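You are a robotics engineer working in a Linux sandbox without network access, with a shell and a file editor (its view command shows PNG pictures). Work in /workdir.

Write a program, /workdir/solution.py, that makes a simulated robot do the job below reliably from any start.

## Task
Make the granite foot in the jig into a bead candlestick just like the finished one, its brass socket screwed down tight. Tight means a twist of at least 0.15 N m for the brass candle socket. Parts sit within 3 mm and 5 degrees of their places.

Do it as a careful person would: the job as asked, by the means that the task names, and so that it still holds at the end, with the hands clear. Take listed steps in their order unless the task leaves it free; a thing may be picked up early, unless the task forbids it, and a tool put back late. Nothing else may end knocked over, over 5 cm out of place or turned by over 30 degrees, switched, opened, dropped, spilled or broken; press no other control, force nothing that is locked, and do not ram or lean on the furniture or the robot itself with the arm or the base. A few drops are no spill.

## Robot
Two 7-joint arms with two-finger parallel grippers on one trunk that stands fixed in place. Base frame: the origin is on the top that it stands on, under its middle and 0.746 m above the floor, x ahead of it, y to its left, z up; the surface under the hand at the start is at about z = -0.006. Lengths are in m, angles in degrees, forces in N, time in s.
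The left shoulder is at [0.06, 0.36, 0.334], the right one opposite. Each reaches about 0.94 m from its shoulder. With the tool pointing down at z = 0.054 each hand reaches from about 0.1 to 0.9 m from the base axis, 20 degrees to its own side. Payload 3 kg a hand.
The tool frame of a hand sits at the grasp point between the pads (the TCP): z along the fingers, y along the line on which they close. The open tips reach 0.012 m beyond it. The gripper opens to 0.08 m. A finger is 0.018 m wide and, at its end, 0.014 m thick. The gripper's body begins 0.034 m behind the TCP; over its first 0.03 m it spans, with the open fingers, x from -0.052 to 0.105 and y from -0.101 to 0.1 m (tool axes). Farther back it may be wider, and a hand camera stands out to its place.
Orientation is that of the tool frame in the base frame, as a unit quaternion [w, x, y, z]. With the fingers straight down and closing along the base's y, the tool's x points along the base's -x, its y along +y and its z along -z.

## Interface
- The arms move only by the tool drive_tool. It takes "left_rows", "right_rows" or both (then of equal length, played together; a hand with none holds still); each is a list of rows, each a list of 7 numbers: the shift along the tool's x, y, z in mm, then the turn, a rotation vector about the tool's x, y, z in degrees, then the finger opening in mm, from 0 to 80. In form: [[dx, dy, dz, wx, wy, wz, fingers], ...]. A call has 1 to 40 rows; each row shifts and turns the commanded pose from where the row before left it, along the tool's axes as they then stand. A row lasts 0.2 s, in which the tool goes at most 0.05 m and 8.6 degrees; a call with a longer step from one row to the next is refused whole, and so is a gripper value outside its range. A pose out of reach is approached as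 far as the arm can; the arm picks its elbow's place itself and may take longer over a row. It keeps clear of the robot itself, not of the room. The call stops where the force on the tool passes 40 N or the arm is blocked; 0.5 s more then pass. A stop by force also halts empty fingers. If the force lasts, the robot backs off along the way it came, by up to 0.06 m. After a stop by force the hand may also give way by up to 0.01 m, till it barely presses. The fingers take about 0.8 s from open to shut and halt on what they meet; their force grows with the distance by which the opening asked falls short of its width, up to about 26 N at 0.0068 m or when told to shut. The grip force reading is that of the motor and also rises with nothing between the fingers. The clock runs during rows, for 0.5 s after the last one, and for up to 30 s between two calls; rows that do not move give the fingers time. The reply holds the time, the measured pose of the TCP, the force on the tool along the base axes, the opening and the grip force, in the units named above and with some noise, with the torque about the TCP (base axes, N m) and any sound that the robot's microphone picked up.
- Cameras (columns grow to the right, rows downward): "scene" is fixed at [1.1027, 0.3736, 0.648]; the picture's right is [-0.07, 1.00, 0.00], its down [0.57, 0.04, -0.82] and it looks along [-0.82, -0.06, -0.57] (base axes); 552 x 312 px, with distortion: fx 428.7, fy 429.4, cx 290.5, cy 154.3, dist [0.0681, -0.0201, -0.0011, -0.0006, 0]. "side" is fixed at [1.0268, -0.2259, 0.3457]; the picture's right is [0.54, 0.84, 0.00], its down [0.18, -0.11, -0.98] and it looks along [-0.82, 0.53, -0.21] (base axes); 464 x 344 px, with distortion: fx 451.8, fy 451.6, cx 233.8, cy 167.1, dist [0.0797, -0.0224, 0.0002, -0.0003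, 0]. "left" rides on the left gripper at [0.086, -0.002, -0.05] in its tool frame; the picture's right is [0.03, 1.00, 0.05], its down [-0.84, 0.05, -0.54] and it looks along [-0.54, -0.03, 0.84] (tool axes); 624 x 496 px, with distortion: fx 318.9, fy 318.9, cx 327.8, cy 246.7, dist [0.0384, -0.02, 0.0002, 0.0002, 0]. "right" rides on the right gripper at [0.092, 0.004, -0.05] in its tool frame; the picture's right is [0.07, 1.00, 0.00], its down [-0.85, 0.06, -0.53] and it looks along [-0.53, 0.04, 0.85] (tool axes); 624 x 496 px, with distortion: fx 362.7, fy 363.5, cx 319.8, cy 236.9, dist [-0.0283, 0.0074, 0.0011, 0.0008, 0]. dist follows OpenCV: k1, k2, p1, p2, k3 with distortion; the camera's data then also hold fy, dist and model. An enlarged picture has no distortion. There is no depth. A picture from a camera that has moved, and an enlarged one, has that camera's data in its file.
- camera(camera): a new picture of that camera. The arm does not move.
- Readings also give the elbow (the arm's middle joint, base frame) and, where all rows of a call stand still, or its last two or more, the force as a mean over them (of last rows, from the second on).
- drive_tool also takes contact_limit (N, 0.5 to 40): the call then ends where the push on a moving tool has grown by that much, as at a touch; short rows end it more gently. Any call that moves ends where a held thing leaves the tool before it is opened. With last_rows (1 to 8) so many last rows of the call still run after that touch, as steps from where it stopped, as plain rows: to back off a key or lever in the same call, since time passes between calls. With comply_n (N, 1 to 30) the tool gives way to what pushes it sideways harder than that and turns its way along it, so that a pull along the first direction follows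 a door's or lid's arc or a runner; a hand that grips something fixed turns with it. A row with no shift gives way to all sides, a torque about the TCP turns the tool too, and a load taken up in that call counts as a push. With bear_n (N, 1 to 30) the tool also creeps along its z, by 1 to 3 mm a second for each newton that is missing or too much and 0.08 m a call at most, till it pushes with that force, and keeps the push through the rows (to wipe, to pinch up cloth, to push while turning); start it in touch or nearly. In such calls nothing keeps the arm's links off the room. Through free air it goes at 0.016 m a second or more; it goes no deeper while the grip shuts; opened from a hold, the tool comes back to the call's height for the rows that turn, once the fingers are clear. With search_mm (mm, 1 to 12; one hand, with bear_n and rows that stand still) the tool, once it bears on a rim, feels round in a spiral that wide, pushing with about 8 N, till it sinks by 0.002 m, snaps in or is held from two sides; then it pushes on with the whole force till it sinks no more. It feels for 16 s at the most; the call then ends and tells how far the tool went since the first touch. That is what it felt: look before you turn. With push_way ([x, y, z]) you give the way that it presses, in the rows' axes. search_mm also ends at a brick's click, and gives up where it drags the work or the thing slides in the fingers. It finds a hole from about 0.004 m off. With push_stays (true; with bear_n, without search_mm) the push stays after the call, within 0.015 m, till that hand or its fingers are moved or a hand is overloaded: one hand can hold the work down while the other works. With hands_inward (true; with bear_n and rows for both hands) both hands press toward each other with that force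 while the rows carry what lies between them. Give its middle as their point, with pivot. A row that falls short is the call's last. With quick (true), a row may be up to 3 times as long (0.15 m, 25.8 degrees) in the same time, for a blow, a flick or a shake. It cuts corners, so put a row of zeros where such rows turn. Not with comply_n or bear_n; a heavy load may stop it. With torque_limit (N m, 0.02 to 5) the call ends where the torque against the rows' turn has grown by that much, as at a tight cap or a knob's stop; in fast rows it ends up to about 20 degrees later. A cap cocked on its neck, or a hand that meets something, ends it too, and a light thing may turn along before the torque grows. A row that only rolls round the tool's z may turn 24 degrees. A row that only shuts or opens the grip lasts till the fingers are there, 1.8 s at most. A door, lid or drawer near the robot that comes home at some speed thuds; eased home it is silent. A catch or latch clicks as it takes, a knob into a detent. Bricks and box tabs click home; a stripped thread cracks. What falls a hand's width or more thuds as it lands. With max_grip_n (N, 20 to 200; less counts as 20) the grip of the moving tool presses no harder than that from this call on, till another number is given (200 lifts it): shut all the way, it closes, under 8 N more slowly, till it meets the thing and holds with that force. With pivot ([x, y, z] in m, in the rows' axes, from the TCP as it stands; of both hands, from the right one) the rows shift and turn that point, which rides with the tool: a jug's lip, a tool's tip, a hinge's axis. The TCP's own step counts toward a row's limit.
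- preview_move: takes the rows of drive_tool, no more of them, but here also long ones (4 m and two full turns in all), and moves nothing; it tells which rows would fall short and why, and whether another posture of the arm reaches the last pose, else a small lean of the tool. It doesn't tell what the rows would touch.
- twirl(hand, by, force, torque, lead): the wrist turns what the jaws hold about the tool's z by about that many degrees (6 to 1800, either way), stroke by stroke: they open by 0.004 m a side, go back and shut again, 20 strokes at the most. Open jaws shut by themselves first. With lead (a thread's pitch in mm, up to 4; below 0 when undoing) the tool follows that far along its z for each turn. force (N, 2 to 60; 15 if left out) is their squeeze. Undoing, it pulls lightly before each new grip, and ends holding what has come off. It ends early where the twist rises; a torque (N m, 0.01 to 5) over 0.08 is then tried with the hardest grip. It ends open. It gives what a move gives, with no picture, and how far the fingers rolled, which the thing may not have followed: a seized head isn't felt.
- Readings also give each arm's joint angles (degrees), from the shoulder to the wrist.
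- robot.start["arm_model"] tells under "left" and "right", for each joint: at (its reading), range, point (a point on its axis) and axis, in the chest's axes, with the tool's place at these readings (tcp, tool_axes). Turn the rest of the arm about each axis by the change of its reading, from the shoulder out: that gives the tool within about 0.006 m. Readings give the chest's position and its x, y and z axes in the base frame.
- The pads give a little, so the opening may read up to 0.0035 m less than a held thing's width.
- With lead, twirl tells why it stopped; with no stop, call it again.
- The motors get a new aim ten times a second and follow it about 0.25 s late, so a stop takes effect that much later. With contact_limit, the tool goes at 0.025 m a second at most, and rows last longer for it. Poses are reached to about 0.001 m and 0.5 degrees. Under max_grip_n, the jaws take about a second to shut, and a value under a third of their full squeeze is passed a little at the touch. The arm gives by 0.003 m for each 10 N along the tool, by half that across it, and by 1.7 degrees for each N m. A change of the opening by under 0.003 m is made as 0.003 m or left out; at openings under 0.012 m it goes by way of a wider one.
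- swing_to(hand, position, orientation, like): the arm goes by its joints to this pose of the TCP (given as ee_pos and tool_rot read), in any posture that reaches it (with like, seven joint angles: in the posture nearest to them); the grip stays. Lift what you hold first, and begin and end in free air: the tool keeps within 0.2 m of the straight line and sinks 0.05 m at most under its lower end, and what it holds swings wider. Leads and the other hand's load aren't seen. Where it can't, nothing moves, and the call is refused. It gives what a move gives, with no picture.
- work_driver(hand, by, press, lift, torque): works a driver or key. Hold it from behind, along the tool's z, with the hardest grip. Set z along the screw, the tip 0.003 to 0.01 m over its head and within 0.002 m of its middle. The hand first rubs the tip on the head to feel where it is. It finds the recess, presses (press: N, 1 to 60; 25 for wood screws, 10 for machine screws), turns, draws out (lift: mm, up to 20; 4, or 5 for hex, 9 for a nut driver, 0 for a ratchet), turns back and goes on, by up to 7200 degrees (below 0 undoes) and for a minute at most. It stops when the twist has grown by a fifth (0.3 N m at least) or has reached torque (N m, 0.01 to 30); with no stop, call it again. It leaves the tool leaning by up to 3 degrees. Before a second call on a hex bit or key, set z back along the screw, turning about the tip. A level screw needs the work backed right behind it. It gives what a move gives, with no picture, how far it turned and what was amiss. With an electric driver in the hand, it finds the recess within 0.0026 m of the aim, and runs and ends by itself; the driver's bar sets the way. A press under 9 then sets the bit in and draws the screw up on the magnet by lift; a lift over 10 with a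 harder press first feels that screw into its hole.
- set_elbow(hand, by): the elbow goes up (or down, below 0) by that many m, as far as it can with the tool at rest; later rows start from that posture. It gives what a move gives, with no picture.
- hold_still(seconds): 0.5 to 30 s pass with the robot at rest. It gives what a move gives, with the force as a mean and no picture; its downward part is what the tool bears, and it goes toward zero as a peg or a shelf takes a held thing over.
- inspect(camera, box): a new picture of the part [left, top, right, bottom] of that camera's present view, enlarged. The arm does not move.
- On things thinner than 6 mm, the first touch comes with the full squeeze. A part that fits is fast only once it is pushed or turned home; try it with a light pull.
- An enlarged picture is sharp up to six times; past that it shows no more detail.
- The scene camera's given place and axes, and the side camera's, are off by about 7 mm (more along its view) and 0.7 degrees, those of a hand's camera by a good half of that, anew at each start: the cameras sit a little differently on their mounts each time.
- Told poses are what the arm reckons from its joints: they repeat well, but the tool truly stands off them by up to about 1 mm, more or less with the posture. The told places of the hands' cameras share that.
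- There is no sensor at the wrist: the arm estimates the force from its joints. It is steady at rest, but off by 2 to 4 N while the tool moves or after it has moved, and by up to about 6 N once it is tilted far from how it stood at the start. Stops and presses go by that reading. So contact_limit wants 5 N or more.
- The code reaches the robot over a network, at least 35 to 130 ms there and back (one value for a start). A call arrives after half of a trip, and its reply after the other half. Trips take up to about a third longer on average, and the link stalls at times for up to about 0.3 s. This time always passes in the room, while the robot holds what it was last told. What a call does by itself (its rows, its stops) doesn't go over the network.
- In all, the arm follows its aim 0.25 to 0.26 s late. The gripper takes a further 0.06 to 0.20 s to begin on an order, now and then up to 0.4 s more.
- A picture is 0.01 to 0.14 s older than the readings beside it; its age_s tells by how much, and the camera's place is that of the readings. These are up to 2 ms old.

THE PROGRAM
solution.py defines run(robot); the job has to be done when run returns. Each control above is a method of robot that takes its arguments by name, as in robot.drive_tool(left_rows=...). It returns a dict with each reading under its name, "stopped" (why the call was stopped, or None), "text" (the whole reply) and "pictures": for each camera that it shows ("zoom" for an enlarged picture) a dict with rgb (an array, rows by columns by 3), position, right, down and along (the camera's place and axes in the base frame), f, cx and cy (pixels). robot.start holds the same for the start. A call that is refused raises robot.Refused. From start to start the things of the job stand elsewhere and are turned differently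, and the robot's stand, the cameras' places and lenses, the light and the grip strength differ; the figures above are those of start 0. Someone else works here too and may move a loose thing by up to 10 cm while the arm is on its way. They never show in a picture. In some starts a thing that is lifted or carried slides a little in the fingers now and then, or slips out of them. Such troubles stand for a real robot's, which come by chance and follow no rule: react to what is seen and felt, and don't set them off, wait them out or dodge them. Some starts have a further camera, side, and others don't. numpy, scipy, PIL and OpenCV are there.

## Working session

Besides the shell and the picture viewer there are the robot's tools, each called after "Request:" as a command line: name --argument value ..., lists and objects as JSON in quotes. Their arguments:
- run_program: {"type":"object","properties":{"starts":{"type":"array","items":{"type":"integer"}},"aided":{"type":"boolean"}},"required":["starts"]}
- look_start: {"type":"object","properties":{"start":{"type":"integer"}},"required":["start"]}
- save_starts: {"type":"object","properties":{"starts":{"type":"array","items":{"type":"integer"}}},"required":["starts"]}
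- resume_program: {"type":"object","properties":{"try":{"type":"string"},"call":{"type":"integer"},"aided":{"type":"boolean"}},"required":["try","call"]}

Start 0 reads:
t: 0.0
left_ee_pos: [0.433, 0.4615, 0.2484]
left_tool_rot: [0.0, 0.0, 1.0, 0.0]
left_wrist_force: [0.0, 0.0, 0.0]
left_ft_torque: [0.0, 0.0, 0.0]
left_width: 0.08
left_gripper_force: 0.1
left_joint angles: [-17.4, -21.3, 2.3, 154.5, 1.2, 46.8, -16.1]
left_elbow: [0.0251, 0.345, 0.658]
right_ee_pos: [0.4845, 0.0212, 0.277]
right_tool_rot: [0.001, -0.002, 1.0, -0.001]
right_wrist_force: [0.0, 0.0, 0.0]
right_ft_torque: [0.0, 0.0, 0.0]
right_width: 0.08
right_gripper_force: 0.0
right_joint angles: [37.0, 7.1, 5.1, 118.0, -0.9, 54.9, 42.4]
right_elbow: [0.1521, -0.2809, 0.637]
chest position: [-0.0, -0.0001, 0.334]
chest axes: [[1.0, 0.0, 0.0], [0.0, 1.0, 0.0], [0.0, 0.0, 1.0]]
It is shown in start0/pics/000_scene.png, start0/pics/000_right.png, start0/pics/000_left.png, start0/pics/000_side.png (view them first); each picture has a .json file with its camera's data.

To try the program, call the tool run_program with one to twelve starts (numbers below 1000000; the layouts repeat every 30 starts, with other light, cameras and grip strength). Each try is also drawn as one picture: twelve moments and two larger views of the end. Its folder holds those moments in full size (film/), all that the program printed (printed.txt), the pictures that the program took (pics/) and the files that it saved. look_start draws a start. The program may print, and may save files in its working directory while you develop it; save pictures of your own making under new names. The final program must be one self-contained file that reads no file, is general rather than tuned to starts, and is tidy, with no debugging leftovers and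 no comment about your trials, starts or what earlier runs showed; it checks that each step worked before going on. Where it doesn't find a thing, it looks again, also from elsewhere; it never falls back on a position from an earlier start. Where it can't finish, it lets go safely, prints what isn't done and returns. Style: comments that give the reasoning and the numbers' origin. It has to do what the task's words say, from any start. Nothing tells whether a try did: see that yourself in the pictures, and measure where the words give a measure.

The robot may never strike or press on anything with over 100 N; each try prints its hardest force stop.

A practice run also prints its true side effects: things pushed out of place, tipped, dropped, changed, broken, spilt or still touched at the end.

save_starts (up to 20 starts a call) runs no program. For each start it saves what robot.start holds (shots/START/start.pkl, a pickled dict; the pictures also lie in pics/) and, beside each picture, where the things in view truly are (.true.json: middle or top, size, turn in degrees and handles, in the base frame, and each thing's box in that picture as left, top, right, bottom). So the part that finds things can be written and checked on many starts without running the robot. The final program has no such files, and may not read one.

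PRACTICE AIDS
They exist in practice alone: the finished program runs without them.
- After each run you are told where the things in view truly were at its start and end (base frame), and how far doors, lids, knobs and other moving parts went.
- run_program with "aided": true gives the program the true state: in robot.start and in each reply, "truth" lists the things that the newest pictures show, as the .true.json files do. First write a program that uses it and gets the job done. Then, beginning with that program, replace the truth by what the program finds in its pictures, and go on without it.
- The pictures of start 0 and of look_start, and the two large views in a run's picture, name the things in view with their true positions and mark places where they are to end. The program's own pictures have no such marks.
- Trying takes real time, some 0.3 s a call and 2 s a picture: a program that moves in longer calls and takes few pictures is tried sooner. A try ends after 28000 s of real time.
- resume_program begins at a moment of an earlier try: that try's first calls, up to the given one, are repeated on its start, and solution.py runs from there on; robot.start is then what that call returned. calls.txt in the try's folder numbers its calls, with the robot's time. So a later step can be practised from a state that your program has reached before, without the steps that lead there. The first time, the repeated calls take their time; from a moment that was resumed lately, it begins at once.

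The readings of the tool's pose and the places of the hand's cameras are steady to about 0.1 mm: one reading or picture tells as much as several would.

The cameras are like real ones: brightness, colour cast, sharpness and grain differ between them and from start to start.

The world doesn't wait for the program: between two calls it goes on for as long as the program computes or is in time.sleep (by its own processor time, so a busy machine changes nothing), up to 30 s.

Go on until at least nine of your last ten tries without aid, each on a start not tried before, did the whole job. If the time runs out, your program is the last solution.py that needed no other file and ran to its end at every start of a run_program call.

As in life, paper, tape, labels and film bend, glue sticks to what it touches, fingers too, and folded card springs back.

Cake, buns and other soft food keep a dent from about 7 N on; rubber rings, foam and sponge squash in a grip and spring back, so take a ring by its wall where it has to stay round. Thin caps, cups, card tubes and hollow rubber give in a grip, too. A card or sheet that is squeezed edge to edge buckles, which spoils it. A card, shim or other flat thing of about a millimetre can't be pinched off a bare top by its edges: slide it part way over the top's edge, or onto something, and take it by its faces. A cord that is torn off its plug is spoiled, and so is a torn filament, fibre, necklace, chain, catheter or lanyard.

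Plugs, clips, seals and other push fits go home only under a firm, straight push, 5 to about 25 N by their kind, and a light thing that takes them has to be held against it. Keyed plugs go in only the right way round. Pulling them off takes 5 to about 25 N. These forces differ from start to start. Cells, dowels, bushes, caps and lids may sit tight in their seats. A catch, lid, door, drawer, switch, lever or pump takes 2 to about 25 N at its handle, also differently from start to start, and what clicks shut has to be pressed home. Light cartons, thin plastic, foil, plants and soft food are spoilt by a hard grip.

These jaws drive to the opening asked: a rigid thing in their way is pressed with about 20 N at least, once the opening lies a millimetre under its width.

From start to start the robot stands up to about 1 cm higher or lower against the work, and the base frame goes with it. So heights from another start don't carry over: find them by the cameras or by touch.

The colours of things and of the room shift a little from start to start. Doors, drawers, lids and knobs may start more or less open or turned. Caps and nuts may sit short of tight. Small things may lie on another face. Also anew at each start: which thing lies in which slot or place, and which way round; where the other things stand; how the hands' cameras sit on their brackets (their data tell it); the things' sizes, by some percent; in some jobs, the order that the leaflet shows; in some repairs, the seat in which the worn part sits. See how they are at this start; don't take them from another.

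```bash
cd /workdir && ls -laR . | head -50 && cat start0/pics/*.json && nproc && python3 -V && pip list 2>/dev/null
```

```text
.:
total 16
drwxr-xr-x  4 agent agent 4096 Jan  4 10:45 .
drwxr-xr-x 22 root  root  4096 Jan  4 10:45 ..
drwxr-xr-x  2 agent agent 4096 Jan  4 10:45 pics
drwxr-xr-x  3 agent agent 4096 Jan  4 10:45 start0

./pics:
total 8
drwxr-xr-x 2 agent agent 4096 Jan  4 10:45 .
drwxr-xr-x 4 agent agent 4096 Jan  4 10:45 ..

./start0:
total 12
drwxr-xr-x 3 agent agent 4096 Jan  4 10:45 .
drwxr-xr-x 4 agent agent 4096 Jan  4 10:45 ..
drwxr-xr-x 2 agent agent 4096 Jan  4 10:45 pics

./start0/pics:
total 1304
drwxr-xr-x 2 agent agent   4096 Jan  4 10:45 .
drwxr-xr-x 3 agent agent   4096 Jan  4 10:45 ..
-rw-r--r-- 1 agent agent    274 Jan  1  1970 000_left.json
-rw-r--r-- 1 agent agent 399145 Jan  1  1970 000_left.png
-rw-r--r-- 1 agent agent    276 Jan  1  1970 000_right.json
-rw-r--r-- 1 agent agent 329478 Jan  1  1970 000_right.png
-rw-r--r-- 1 agent agent    276 Jan  1  1970 000_scene.json
-rw-r--r-- 1 agent agent 308409 Jan  1  1970 000_scene.png
-rw-r--r-- 1 agent agent    277 Jan  1  1970 000_side.json
-rw-r--r-- 1 agent agent 264152 Jan  1  1970 000_side.png
{"position": [0.347, 0.4598, 0.2985], "right": [-0.0306, 0.9981, -0.0524], "down": [0.8392, 0.0541, 0.541], "along": [0.5428, -0.0274, -0.8394], "f": 318.9, "cx": 327.8, "cy": 246.7, "fy": 318.9, "dist": [0.0384, -0.02, 0.0002, 0.0002, 0], "model": "radial", "age_s": 0.018}{"position": [0.3924, 0.0259, 0.3262], "right": [-0.073, 0.9974, -0.0028], "down": [0.8448, 0.0634, 0.5313], "along": [0.5301, 0.0364, -0.8472], "f": 362.7, "cx": 319.8, "cy": 236.9, "fy": 363.5, "dist": [-0.0283, 0.0074, 0.0011, 0.0008, 0], "model": "radial", "age_s": 0.045}{"position": [1.1027, 0.3736, 0.648], "right": [-0.0735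, 0.9973, 0.0], "down": [0.5653, 0.0416, -0.8238], "along": [-0.8216, -0.0605, -0.5668], "f": 428.7, "cx": 290.5, "cy": 154.3, "fy": 429.4, "dist": [0.0681, -0.0201, -0.0011, -0.0006, 0], "model": "radial", "age_s": 0.09}{"position": [1.0268, -0.2259, 0.3457], "right": [0.5415, 0.8407, 0.0], "down": [0.1758, -0.1132, -0.9779], "along": [-0.8221, 0.5295, -0.2091], "f": 451.8, "cx": 233.8, "cy": 167.1, "fy": 451.6, "dist": [0.0797, -0.0224, 0.0002, -0.0003, 0], "model": "radial", "age_s": 0.071}2
Python 3.13.15
```

View /workdir/start0/pics/000_scene.png

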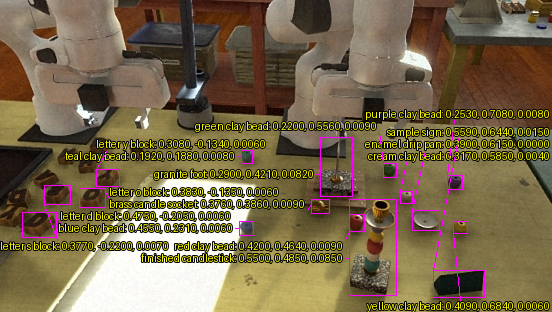

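View /workdir/start0/pics/000_right.png

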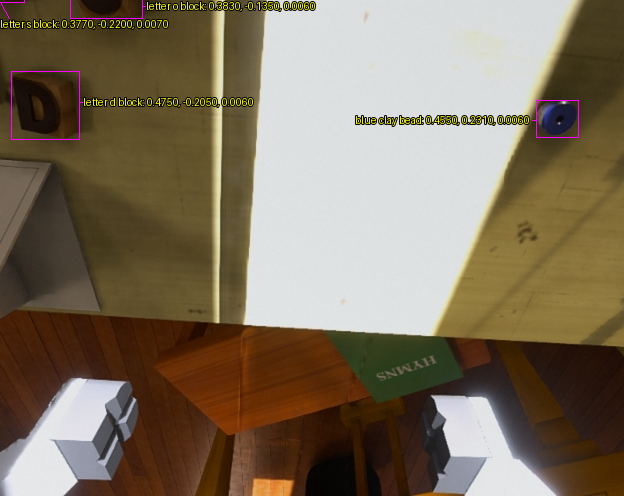

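View /workdir/start0/pics/000_left.png

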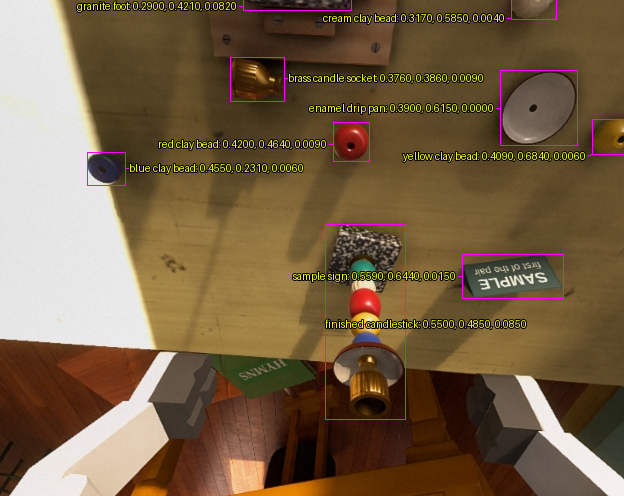

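View /workdir/start0/pics/000_side.png

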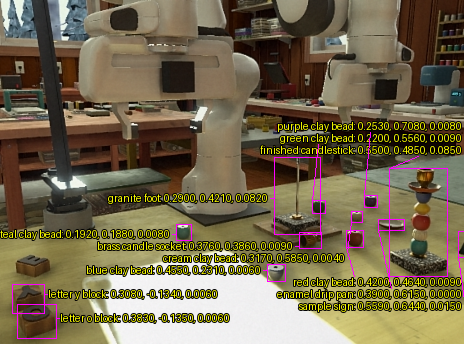

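Request:
save_starts --starts '[0,1,2,3,4,5,6,7,8,9,10,11,12,13,14,15,16,17,18,19]'

```text
shots/0: start.pkl, pics/000_scene.true.json, pics/000_right.true.json, pics/000_left.true.json, pics/000_side.true.json
shots/1: start.pkl, pics/000_scene.true.json, pics/000_right.true.json, pics/000_left.true.json, pics/000_side.true.json
shots/2: start.pkl, pics/000_scene.true.json, pics/000_right.true.json, pics/000_left.true.json, pics/000_side.true.json
shots/3: start.pkl, pics/000_scene.true.json, pics/000_right.true.json, pics/000_left.true.json, pics/000_side.true.json
shots/4: start.pkl, pics/000_scene.true.json, pics/000_right.true.json, pics/000_left.true.json, pics/000_side.true.json
shots/5: start.pkl, pics/000_scene.true.json, pics/000_right.true.json, pics/000_left.true.json, pics/000_side.true.json
shots/6: start.pkl, pics/000_scene.true.json, pics/000_right.true.json, pics/000_left.true.json, pics/000_side.true.json
shots/7: start.pkl, pics/000_scene.true.json, pics/000_right.true.json, pics/000_left.true.json, pics/000_side.true.json
shots/8: start.pkl, pics/000_scene.true.json, pics/000_right.true.json, pics/000_left.true.json, pics/000_side.true.json
shots/9: start.pkl, pics/000_scene.true.json, pics/000_right.true.json, pics/000_left.true.json, pics/000_side.true.json
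shots/10: start.pkl, pics/000_scene.true.json, pics/000_right.true.json, pics/000_left.true.json, pics/000_side.true.json
shots/11: start.pkl, pics/000_scene.true.json, pics/000_right.true.json, pics/000_left.true.json, pics/000_side.true.json
shots/12: start.pkl, pics/000_scene.true.json, pics/000_right.true.json, pics/000_left.true.json, pics/000_side.true.json
shots/13: start.pkl, pics/000_scene.true.json, pics/000_right.true.json, pics/000_left.true.json, pics/000_side.true.json
shots/14: start.pkl, pics/000_scene.true.json, pics/000_right.true.json, pics/000_left.true.json, pics/000_side.true.json
shots/15: start.pkl, pics/000_scene.true.json, pics/000_right.true.json, pics/000_left.true.json, pics/000_side.true.json
shots/16: start.pkl, pics/000_scene.true.json, pics/000_right.true.json, pics/000_left.true.json, pics/000_side.true.json
shots/17: start.pkl, pics/000_scene.true.json, pics/000_right.true.json, pics/000_left.true.json, pics/000_side.true.json
shots/18: start.pkl, pics/000_scene.true.json, pics/000_right.true.json, pics/000_left.true.json, pics/000_side.true.json
shots/19: start.pkl, pics/000_scene.true.json, pics/000_right.true.json, pics/000_left.true.json, pics/000_side.true.json
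```

```bash
cd /workdir && ls -laR shots | head -40; python3 -c "
import numpy, scipy, cv2, PIL; print(numpy.__version__, scipy.__version__, cv2.__version__, PIL.__version__)
import matplotlib"; free -g
```

```text
shots:
total 88
drwxr-xr-x 22 agent agent 4096 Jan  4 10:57 .
drwxr-xr-x  5 agent agent 4096 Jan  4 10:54 ..
drwxr-xr-x  3 agent agent 4096 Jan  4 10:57 0
drwxr-xr-x  3 agent agent 4096 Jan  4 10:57 1
drwxr-xr-x  3 agent agent 4096 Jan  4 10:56 10
drwxr-xr-x  3 agent agent 4096 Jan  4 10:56 11
drwxr-xr-x  3 agent agent 4096 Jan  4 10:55 12
drwxr-xr-x  3 agent agent 4096 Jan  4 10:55 13
drwxr-xr-x  3 agent agent 4096 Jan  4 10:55 14
drwxr-xr-x  3 agent agent 4096 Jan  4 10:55 15
drwxr-xr-x  3 agent agent 4096 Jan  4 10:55 16
drwxr-xr-x  3 agent agent 4096 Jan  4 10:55 17
drwxr-xr-x  3 agent agent 4096 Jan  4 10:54 18
drwxr-xr-x  3 agent agent 4096 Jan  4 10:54 19
drwxr-xr-x  3 agent agent 4096 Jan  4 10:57 2
drwxr-xr-x  3 agent agent 4096 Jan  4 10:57 3
drwxr-xr-x  3 agent agent 4096 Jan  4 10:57 4
drwxr-xr-x  3 agent agent 4096 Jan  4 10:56 5
drwxr-xr-x  3 agent agent 4096 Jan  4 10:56 6
drwxr-xr-x  3 agent agent 4096 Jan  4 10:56 7
drwxr-xr-x  3 agent agent 4096 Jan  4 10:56 8
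drwxr-xr-x  3 agent agent 4096 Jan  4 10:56 9

shots/0:
total 2804
drwxr-xr-x  3 agent agent    4096 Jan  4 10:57 .
drwxr-xr-x 22 agent agent    4096 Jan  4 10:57 ..
drwxr-xr-x  2 agent agent    4096 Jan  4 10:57 pics
-rw-r--r--  1 agent agent 2858004 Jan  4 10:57 start.pkl

shots/0/pics:
total 1308
drwxr-xr-x 2 agent agent   4096 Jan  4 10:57 .
drwxr-xr-x 3 agent agent   4096 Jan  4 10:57 ..
-rw-r--r-- 1 agent agent    274 Jan  1  1970 000_left.json
-rw-r--r-- 1 agent agent 402631 Jan  1  1970 000_left.png
-rw-r--r-- 1 agent agent   2648 Jan  1  1970 000_left.true.json
-rw-r--r-- 1 agent agent    276 Jan  1  1970 000_right.json
2.3.5 1.16.1 4.12.0 12.3.0
               total        used        free      shared  buff/cache   available
Mem:               3           0           3           0           0           3
Swap:              0           0           0Traceback (most recent call last):
  File "<string>", line 3, in <module>
    import matplotlib
ModuleNotFoundError: No module named 'matplotlib'
```

Request:
save_starts --starts '[20,21,22,23,24,25,26,27,28,29]'

```text
shots/20: start.pkl, pics/000_scene.true.json, pics/000_right.true.json, pics/000_left.true.json, pics/000_side.true.json
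shots/21: start.pkl, pics/000_scene.true.json, pics/000_right.true.json, pics/000_left.true.json, pics/000_side.true.json
shots/22: start.pkl, pics/000_scene.true.json, pics/000_right.true.json, pics/000_left.true.json, pics/000_side.true.json
shots/23: start.pkl, pics/000_scene.true.json, pics/000_right.true.json, pics/000_left.true.json, pics/000_side.true.json
shots/24: start.pkl, pics/000_scene.true.json, pics/000_right.true.json, pics/000_left.true.json, pics/000_side.true.json
shots/25: start.pkl, pics/000_scene.true.json, pics/000_right.true.json, pics/000_left.true.json, pics/000_side.true.json
shots/26: start.pkl, pics/000_scene.true.json, pics/000_right.true.json, pics/000_left.true.json, pics/000_side.true.json
shots/27: start.pkl, pics/000_scene.true.json, pics/000_right.true.json, pics/000_left.true.json, pics/000_side.true.json
shots/28: start.pkl, pics/000_scene.true.json, pics/000_right.true.json, pics/000_left.true.json, pics/000_side.true.json
shots/29: start.pkl, pics/000_scene.true.json, pics/000_right.true.json, pics/000_left.true.json, pics/000_side.true.json
```

```bash
cd /workdir && cat shots/0/pics/000_scene.true.json; python3 -c "
import pickle
s=pickle.load(open('shots/0/start.pkl','rb'))
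for k,v in s.items():
    if k!='pictures': print(k,':',v)
for k,v in s['pictures'].items():
    print(k,{a:(b if a!='rgb' else b.shape) for a,b in v.items()})
"
```

```text
{"time_s": 0.0, "things": [{"name": "teal clay bead", "centre": [0.192, 0.188, 0.008], "size": [0.03, 0.03, 0.026], "yaw": 170.0, "tilt": 0, "foot_top_z": [-0.006, 0.021], "box": [241, 150, 252, 163]}, {"name": "cream clay bead", "centre": [0.317, 0.585, 0.004], "size": [0.026, 0.026, 0.02], "yaw": 0.0, "tilt": 0, "foot_top_z": [-0.006, 0.015], "box": [400, 191, 412, 203]}, {"name": "red clay bead", "centre": [0.42, 0.464, 0.009], "size": [0.032, 0.032, 0.029], "yaw": 79.0, "tilt": 0, "foot_top_z": [-0.006, 0.024], "box": [349, 214, 364, 231]}, {"name": "yellow clay bead", "centre": [0.409, 0.684, 0.006], "size": [0.028, 0.028, 0.022], "yaw": 34.0, "tilt": 0, "foot_top_z": [-0.006, 0.017], "box": [453, 221, 467, 233]}, {"name": "blue clay bead", "centre": [0.455, 0.231, 0.006], "size": [0.029, 0.029, 0.022], "yaw": 123.0, "tilt": 0, "foot_top_z": [-0.006, 0.017], "box": [239, 221, 253, 235]}, {"name": "enamel drip pan", "centre": [0.39, 0.615, 0.0], "size": [0.056, 0.056, 0.011], "yaw": 54.0, "tilt": 0, "foot_top_z": [-0.006, 0.006], "box": [412, 210, 439, 230]}, {"name": "brass candle socket", "centre": [0.376, 0.386, 0.009], "size": [0.029, 0.029, 0.037], "yaw": 82.0, "tilt": 90, "foot_top_z": [-0.006, 0.023], "box": [311, 199, 329, 213]}, {"name": "finished candlestick", "centre": [0.55, 0.485, 0.085], "size": [0.068, 0.068, 0.18], "yaw": -102.0, "tilt": 0, "foot_top_z": [-0.006, 0.175], "box": [349, 199, 396, 295]}, {"name": "granite foot", "centre": [0.29, 0.421, 0.082], "size": [0.072, 0.072, 0.157], "yaw": -91.0, "tilt": 0, "foot_top_z": [0.003, 0.161], "box": [320, 137, 352, 196]}, {"name":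 "sample sign", "centre": [0.559, 0.644, 0.015], "size": [0.084, 0.026, 0.04], "yaw": -76.0, "tilt": 0, "foot_top_z": [-0.006, 0.035], "box": [433, 270, 484, 297]}, {"name": "letter o block", "centre": [0.383, -0.135, 0.006], "size": [0.037, 0.044, 0.022], "yaw": -86.0, "tilt": 0, "foot_top_z": [-0.006, 0.017], "box": [79, 188, 105, 207]}, {"name": "green clay bead", "centre": [0.22, 0.556, 0.009], "size": [0.032, 0.032, 0.029], "yaw": -110.0, "tilt": 0, "foot_top_z": [-0.006, 0.024], "box": [383, 163, 396, 177]}, {"name": "letter d block", "centre": [0.475, -0.205, 0.006], "size": [0.036, 0.045, 0.024], "yaw": -100.0, "tilt": 0, "foot_top_z": [-0.006, 0.019], "box": [22, 212, 56, 237]}, {"name": "letter y block", "centre": [0.308, -0.134, 0.006], "size": [0.036, 0.04, 0.022], "yaw": -91.0, "tilt": 0, "foot_top_z": [-0.006, 0.017], "box": [96, 169, 119, 186]}, {"name": "letter s block", "centre": [0.377, -0.22, 0.007], "size": [0.031, 0.042, 0.024], "yaw": -92.0, "tilt": 0, "foot_top_z": [-0.006, 0.019], "box": [44, 185, 70, 204]}, {"name": "purple clay bead", "centre": [0.253, 0.708, 0.008], "size": [0.03, 0.03, 0.026], "yaw": -86.0, "tilt": 0, "foot_top_z": [-0.006, 0.021], "box": [447, 175, 462, 189]}]}stopped : None
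text : t: 0.0
left_ee_pos: [0.433, 0.4615, 0.2484]
left_tool_rot: [0.0, 0.0, 1.0, 0.0]
left_wrist_force: [0.0, 0.0, 0.0]
left_ft_torque: [0.0, 0.0, 0.0]
left_width: 0.08
left_gripper_force: 0.1
left_joint angles: [-17.4, -21.3, 2.3, 154.5, 1.2, 46.8, -16.1]
left_elbow: [0.0251, 0.345, 0.658]
right_ee_pos: [0.4845, 0.0212, 0.277]
right_tool_rot: [0.001, -0.002, 1.0, -0.001]
right_wrist_force: [0.0, 0.0, 0.0]
right_ft_torque: [0.0, 0.0, 0.0]
right_width: 0.08
right_gripper_force: 0.0
right_joint angles: [37.0, 7.1, 5.1, 118.0, -0.9, 54.9, 42.4]
right_elbow: [0.1521, -0.2809, 0.637]
chest position: [-0.0, -0.0001, 0.334]
chest axes: [[1.0, 0.0, 0.0], [0.0, 1.0, 0.0], [0.0, 0.0, 1.0]]
t : 0.0
left_ee_pos : [0.433, 0.4615, 0.2484]
left_tool_rot : [0.0, 0.0, 1.0, 0.0]
left_wrist_force : [0.0, 0.0, 0.0]
left_ft_torque : [0.0, 0.0, 0.0]
left_width : 0.08
left_gripper_force : 0.1
left_joint angles : [-17.4, -21.3, 2.3, 154.5, 1.2, 46.8, -16.1]
left_elbow : [0.0251, 0.345, 0.658]
right_ee_pos : [0.4845, 0.0212, 0.277]
right_tool_rot : [0.001, -0.002, 1.0, -0.001]
right_wrist_force : [0.0, 0.0, 0.0]
right_ft_torque : [0.0, 0.0, 0.0]
right_width : 0.08
right_gripper_force : 0.0
right_joint angles : [37.0, 7.1, 5.1, 118.0, -0.9, 54.9, 42.4]
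right_elbow : [0.1521, -0.2809, 0.637]
chest position : [-0.0, -0.0001, 0.334]
chest axes : [[1.0, 0.0, 0.0], [0.0, 1.0, 0.0], [0.0, 0.0, 1.0]]
arm_model : {'left': {'at': [-17.45, -21.26, 2.31, 154.49, 1.16, 46.78, -16.08], 'range': [[-164.0, 164.0], [-99.0, 99.0], [-164.0, 164.0], [6.0, 174.0], [-164.0, 164.0], [-33.0, 179.0], [-209.0, 119.0]], 'point': [[0.06, 0.36, 0.0], [0.06, 0.36, 0.0], [-0.0493, 0.3256, 0.2945], [0.025, 0.3455, 0.3244], [0.3485, 0.437, 0.1214], [0.3485, 0.437, 0.1214], [0.433, 0.4614, 0.0144]], 'axis': [[0.0, 0.0, -1.0], [-0.2998, 0.954, 0.0], [0.346, 0.1087, -0.9319], [-0.2637, 0.9645, 0.0146], [-0.7, -0.2018, 0.685], [-0.277, 0.9609, -0.0001], [0.0002, 0.0001, 1.0]], 'slides': [False, False, False, False, False, False, False], 'tcp': [0.433, 0.4614, -0.0856], 'tool_axes': [[-1.0, -0.0002, 0.0002], [-0.0002, 1.0, -0.0001], [-0.0002, -0.0001, -1.0]]}, 'right': {'at': [37.03, 7.13, 5.06, 118.01, -0.88, 54.89, 42.39], 'range': [[-164.0, 164.0], [-99.0, 99.0], [-164.0, 164.0], [6.0, 174.0], [-164.0, 164.0], [-33.0, 179.0], [-209.0, 119.0]], 'point': [[0.06, -0.36, 0.0], [0.06, -0.36, 0.0], [0.0913, -0.3364, 0.3136], [0.152, -0.2815, 0.3034], [0.4194, -0.038, 0.15], [0.4194, -0.038, 0.15], [0.4843, 0.0214, 0.0431]], 'axis': [[0.0, 0.0, 1.0], [-0.6023, 0.7983, 0.0], [0.0991, 0.0747, 0.9923], [-0.6698, 0.7425, 0.0109], [0.6032, 0.5526, -0.5751], [-0.6764, 0.7366, -0.0017], [0.0012, -0.0012, -1.0]], 'slides': [False, False, False, False, False, False, False], 'tcp': [0.4845, 0.0212, -0.0569], 'tool_axes': [[-1.0, -0.0029, -0.0012], [-0.0029, 1.0, -0.0012], [0.0012, -0.0012, -1.0]]}}
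scene {'position': array([1.1027, 0.3736, 0.648 ]), 'right': array([-0.0735,  0.9973,  0.    ]), 'down': array([ 0.5653,  0.0416, -0.8238]), 'along': array([-0.8216, -0.0605, -0.5668]), 'f': 428.7, 'cx': 290.5, 'cy': 154.3, 'fy': 429.4, 'dist': array([ 0.0681, -0.0201, -0.0011, -0.0006,  0.    ]), 'model': 'radial', 'age_s': 0.09, 'rgb': (312, 552, 3)}
right {'position': array([0.3924, 0.0259, 0.3262]), 'right': array([-0.073 ,  0.9974, -0.0028]), 'down': array([0.8448, 0.0634, 0.5313]), 'along': array([ 0.5301,  0.0364, -0.8472]), 'f': 362.7, 'cx': 319.8, 'cy': 236.9, 'fy': 363.5, 'dist': array([-0.0283,  0.0074,  0.0011,  0.0008,  0.    ]), 'model': 'radial', 'age_s': 0.045, 'rgb': (496, 624, 3)}
left {'position': array([0.347 , 0.4598, 0.2985]), 'right': array([-0.0306,  0.9981, -0.0524]), 'down': array([0.8392, 0.0541, 0.541 ]), 'along': array([ 0.5428, -0.0274, -0.8394]), 'f': 318.9, 'cx': 327.8, 'cy': 246.7, 'fy': 318.9, 'dist': array([ 0.0384, -0.02  ,  0.0002,  0.0002,  0.    ]), 'model': 'radial', 'age_s': 0.018, 'rgb': (496, 624, 3)}
side {'position': array([ 1.0268, -0.2259,  0.3457]), 'right': array([0.5415, 0.8407, 0.    ]), 'down': array([ 0.1758, -0.1132, -0.9779]), 'along': array([-0.8221,  0.5295, -0.2091]), 'f': 451.8, 'cx': 233.8, 'cy': 167.1, 'fy': 451.6, 'dist': array([ 0.0797, -0.0224,  0.0002, -0.0003,  0.    ]), 'model': 'radial', 'age_s': 0.071, 'rgb': (344, 464, 3)}
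```

```bash
cd /workdir && mkdir -p dev view && cat > dev/common.py <<'E'
import pickle, json, glob, numpy as np, cv2
def load(s): return pickle.load(open(f'/workdir/shots/{s}/start.pkl','rb'))
def truth(s):
    T={}
    for f in glob.glob(f'/workdir/shots/{s}/pics/*.true.json'):
        for t in json.load(open(f))['things']:
            d=T.setdefault(t['name'],dict(t,boxes={}))
            d['boxes'][f.split('_')[-1].split('.')[0]]=t['box']
    return T
def save(name,img): cv2.imwrite('/workdir/view/'+name, np.ascontiguousarray(img[...,::-1]) if img.ndim==3 else img)
def grid(imgs,n):
    h=max(i.shape[0] for i in imgs); w=max(i.shape[1] for i in imgs)
    R=(len(imgs)+n-1)//n
    o=np.zeros((R*h,n*w,3),np.uint8)
    for k,i in enumerate(imgs):
        if i.ndim==2: i=np.dstack([i]*3)
        o[k//n*h:k//n*h+i.shape[0],k%n*w:k%n*w+i.shape[1]]=i
    return o
E
cd dev && python3 -c "
from common import *
for s in range(30):
    S=load(s);T=truth(s)
    print('==',s,S['left_ee_pos'],S['left_tool_rot'],S['right_ee_pos'],S['right_tool_rot'],{k:(v['rgb'].shape[:2],v['f'],v.get('model')) for k,v in S['pictures'].items()})
    for n,t in sorted(T.items()):
        if s<8 or not ('bead' in n or 'block' in n) or t['tilt']: print('   ',n,t.get('centre'),t['size'],t['yaw'],t['tilt'],t['foot_top_z'])
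" > ../view/o.txt; head -150 ../view/o.txt
python3 -c "
from common import *
save('scenes_a.png',grid([load(s)['pictures']['scene']['rgb'] for s in range(12)],3))
"
```

```text
Traceback (most recent call last):
  File "<string>", line 4, in <module>
    S=load(s);T=truth(s)
                ~~~~~^^^
  File "/workdir/dev/common.py", line 8, in truth
    d['boxes'][f.split('_')[-1].split('.')[0]]=t['box']
                                               ~^^^^^^^
KeyError: 'box'
```

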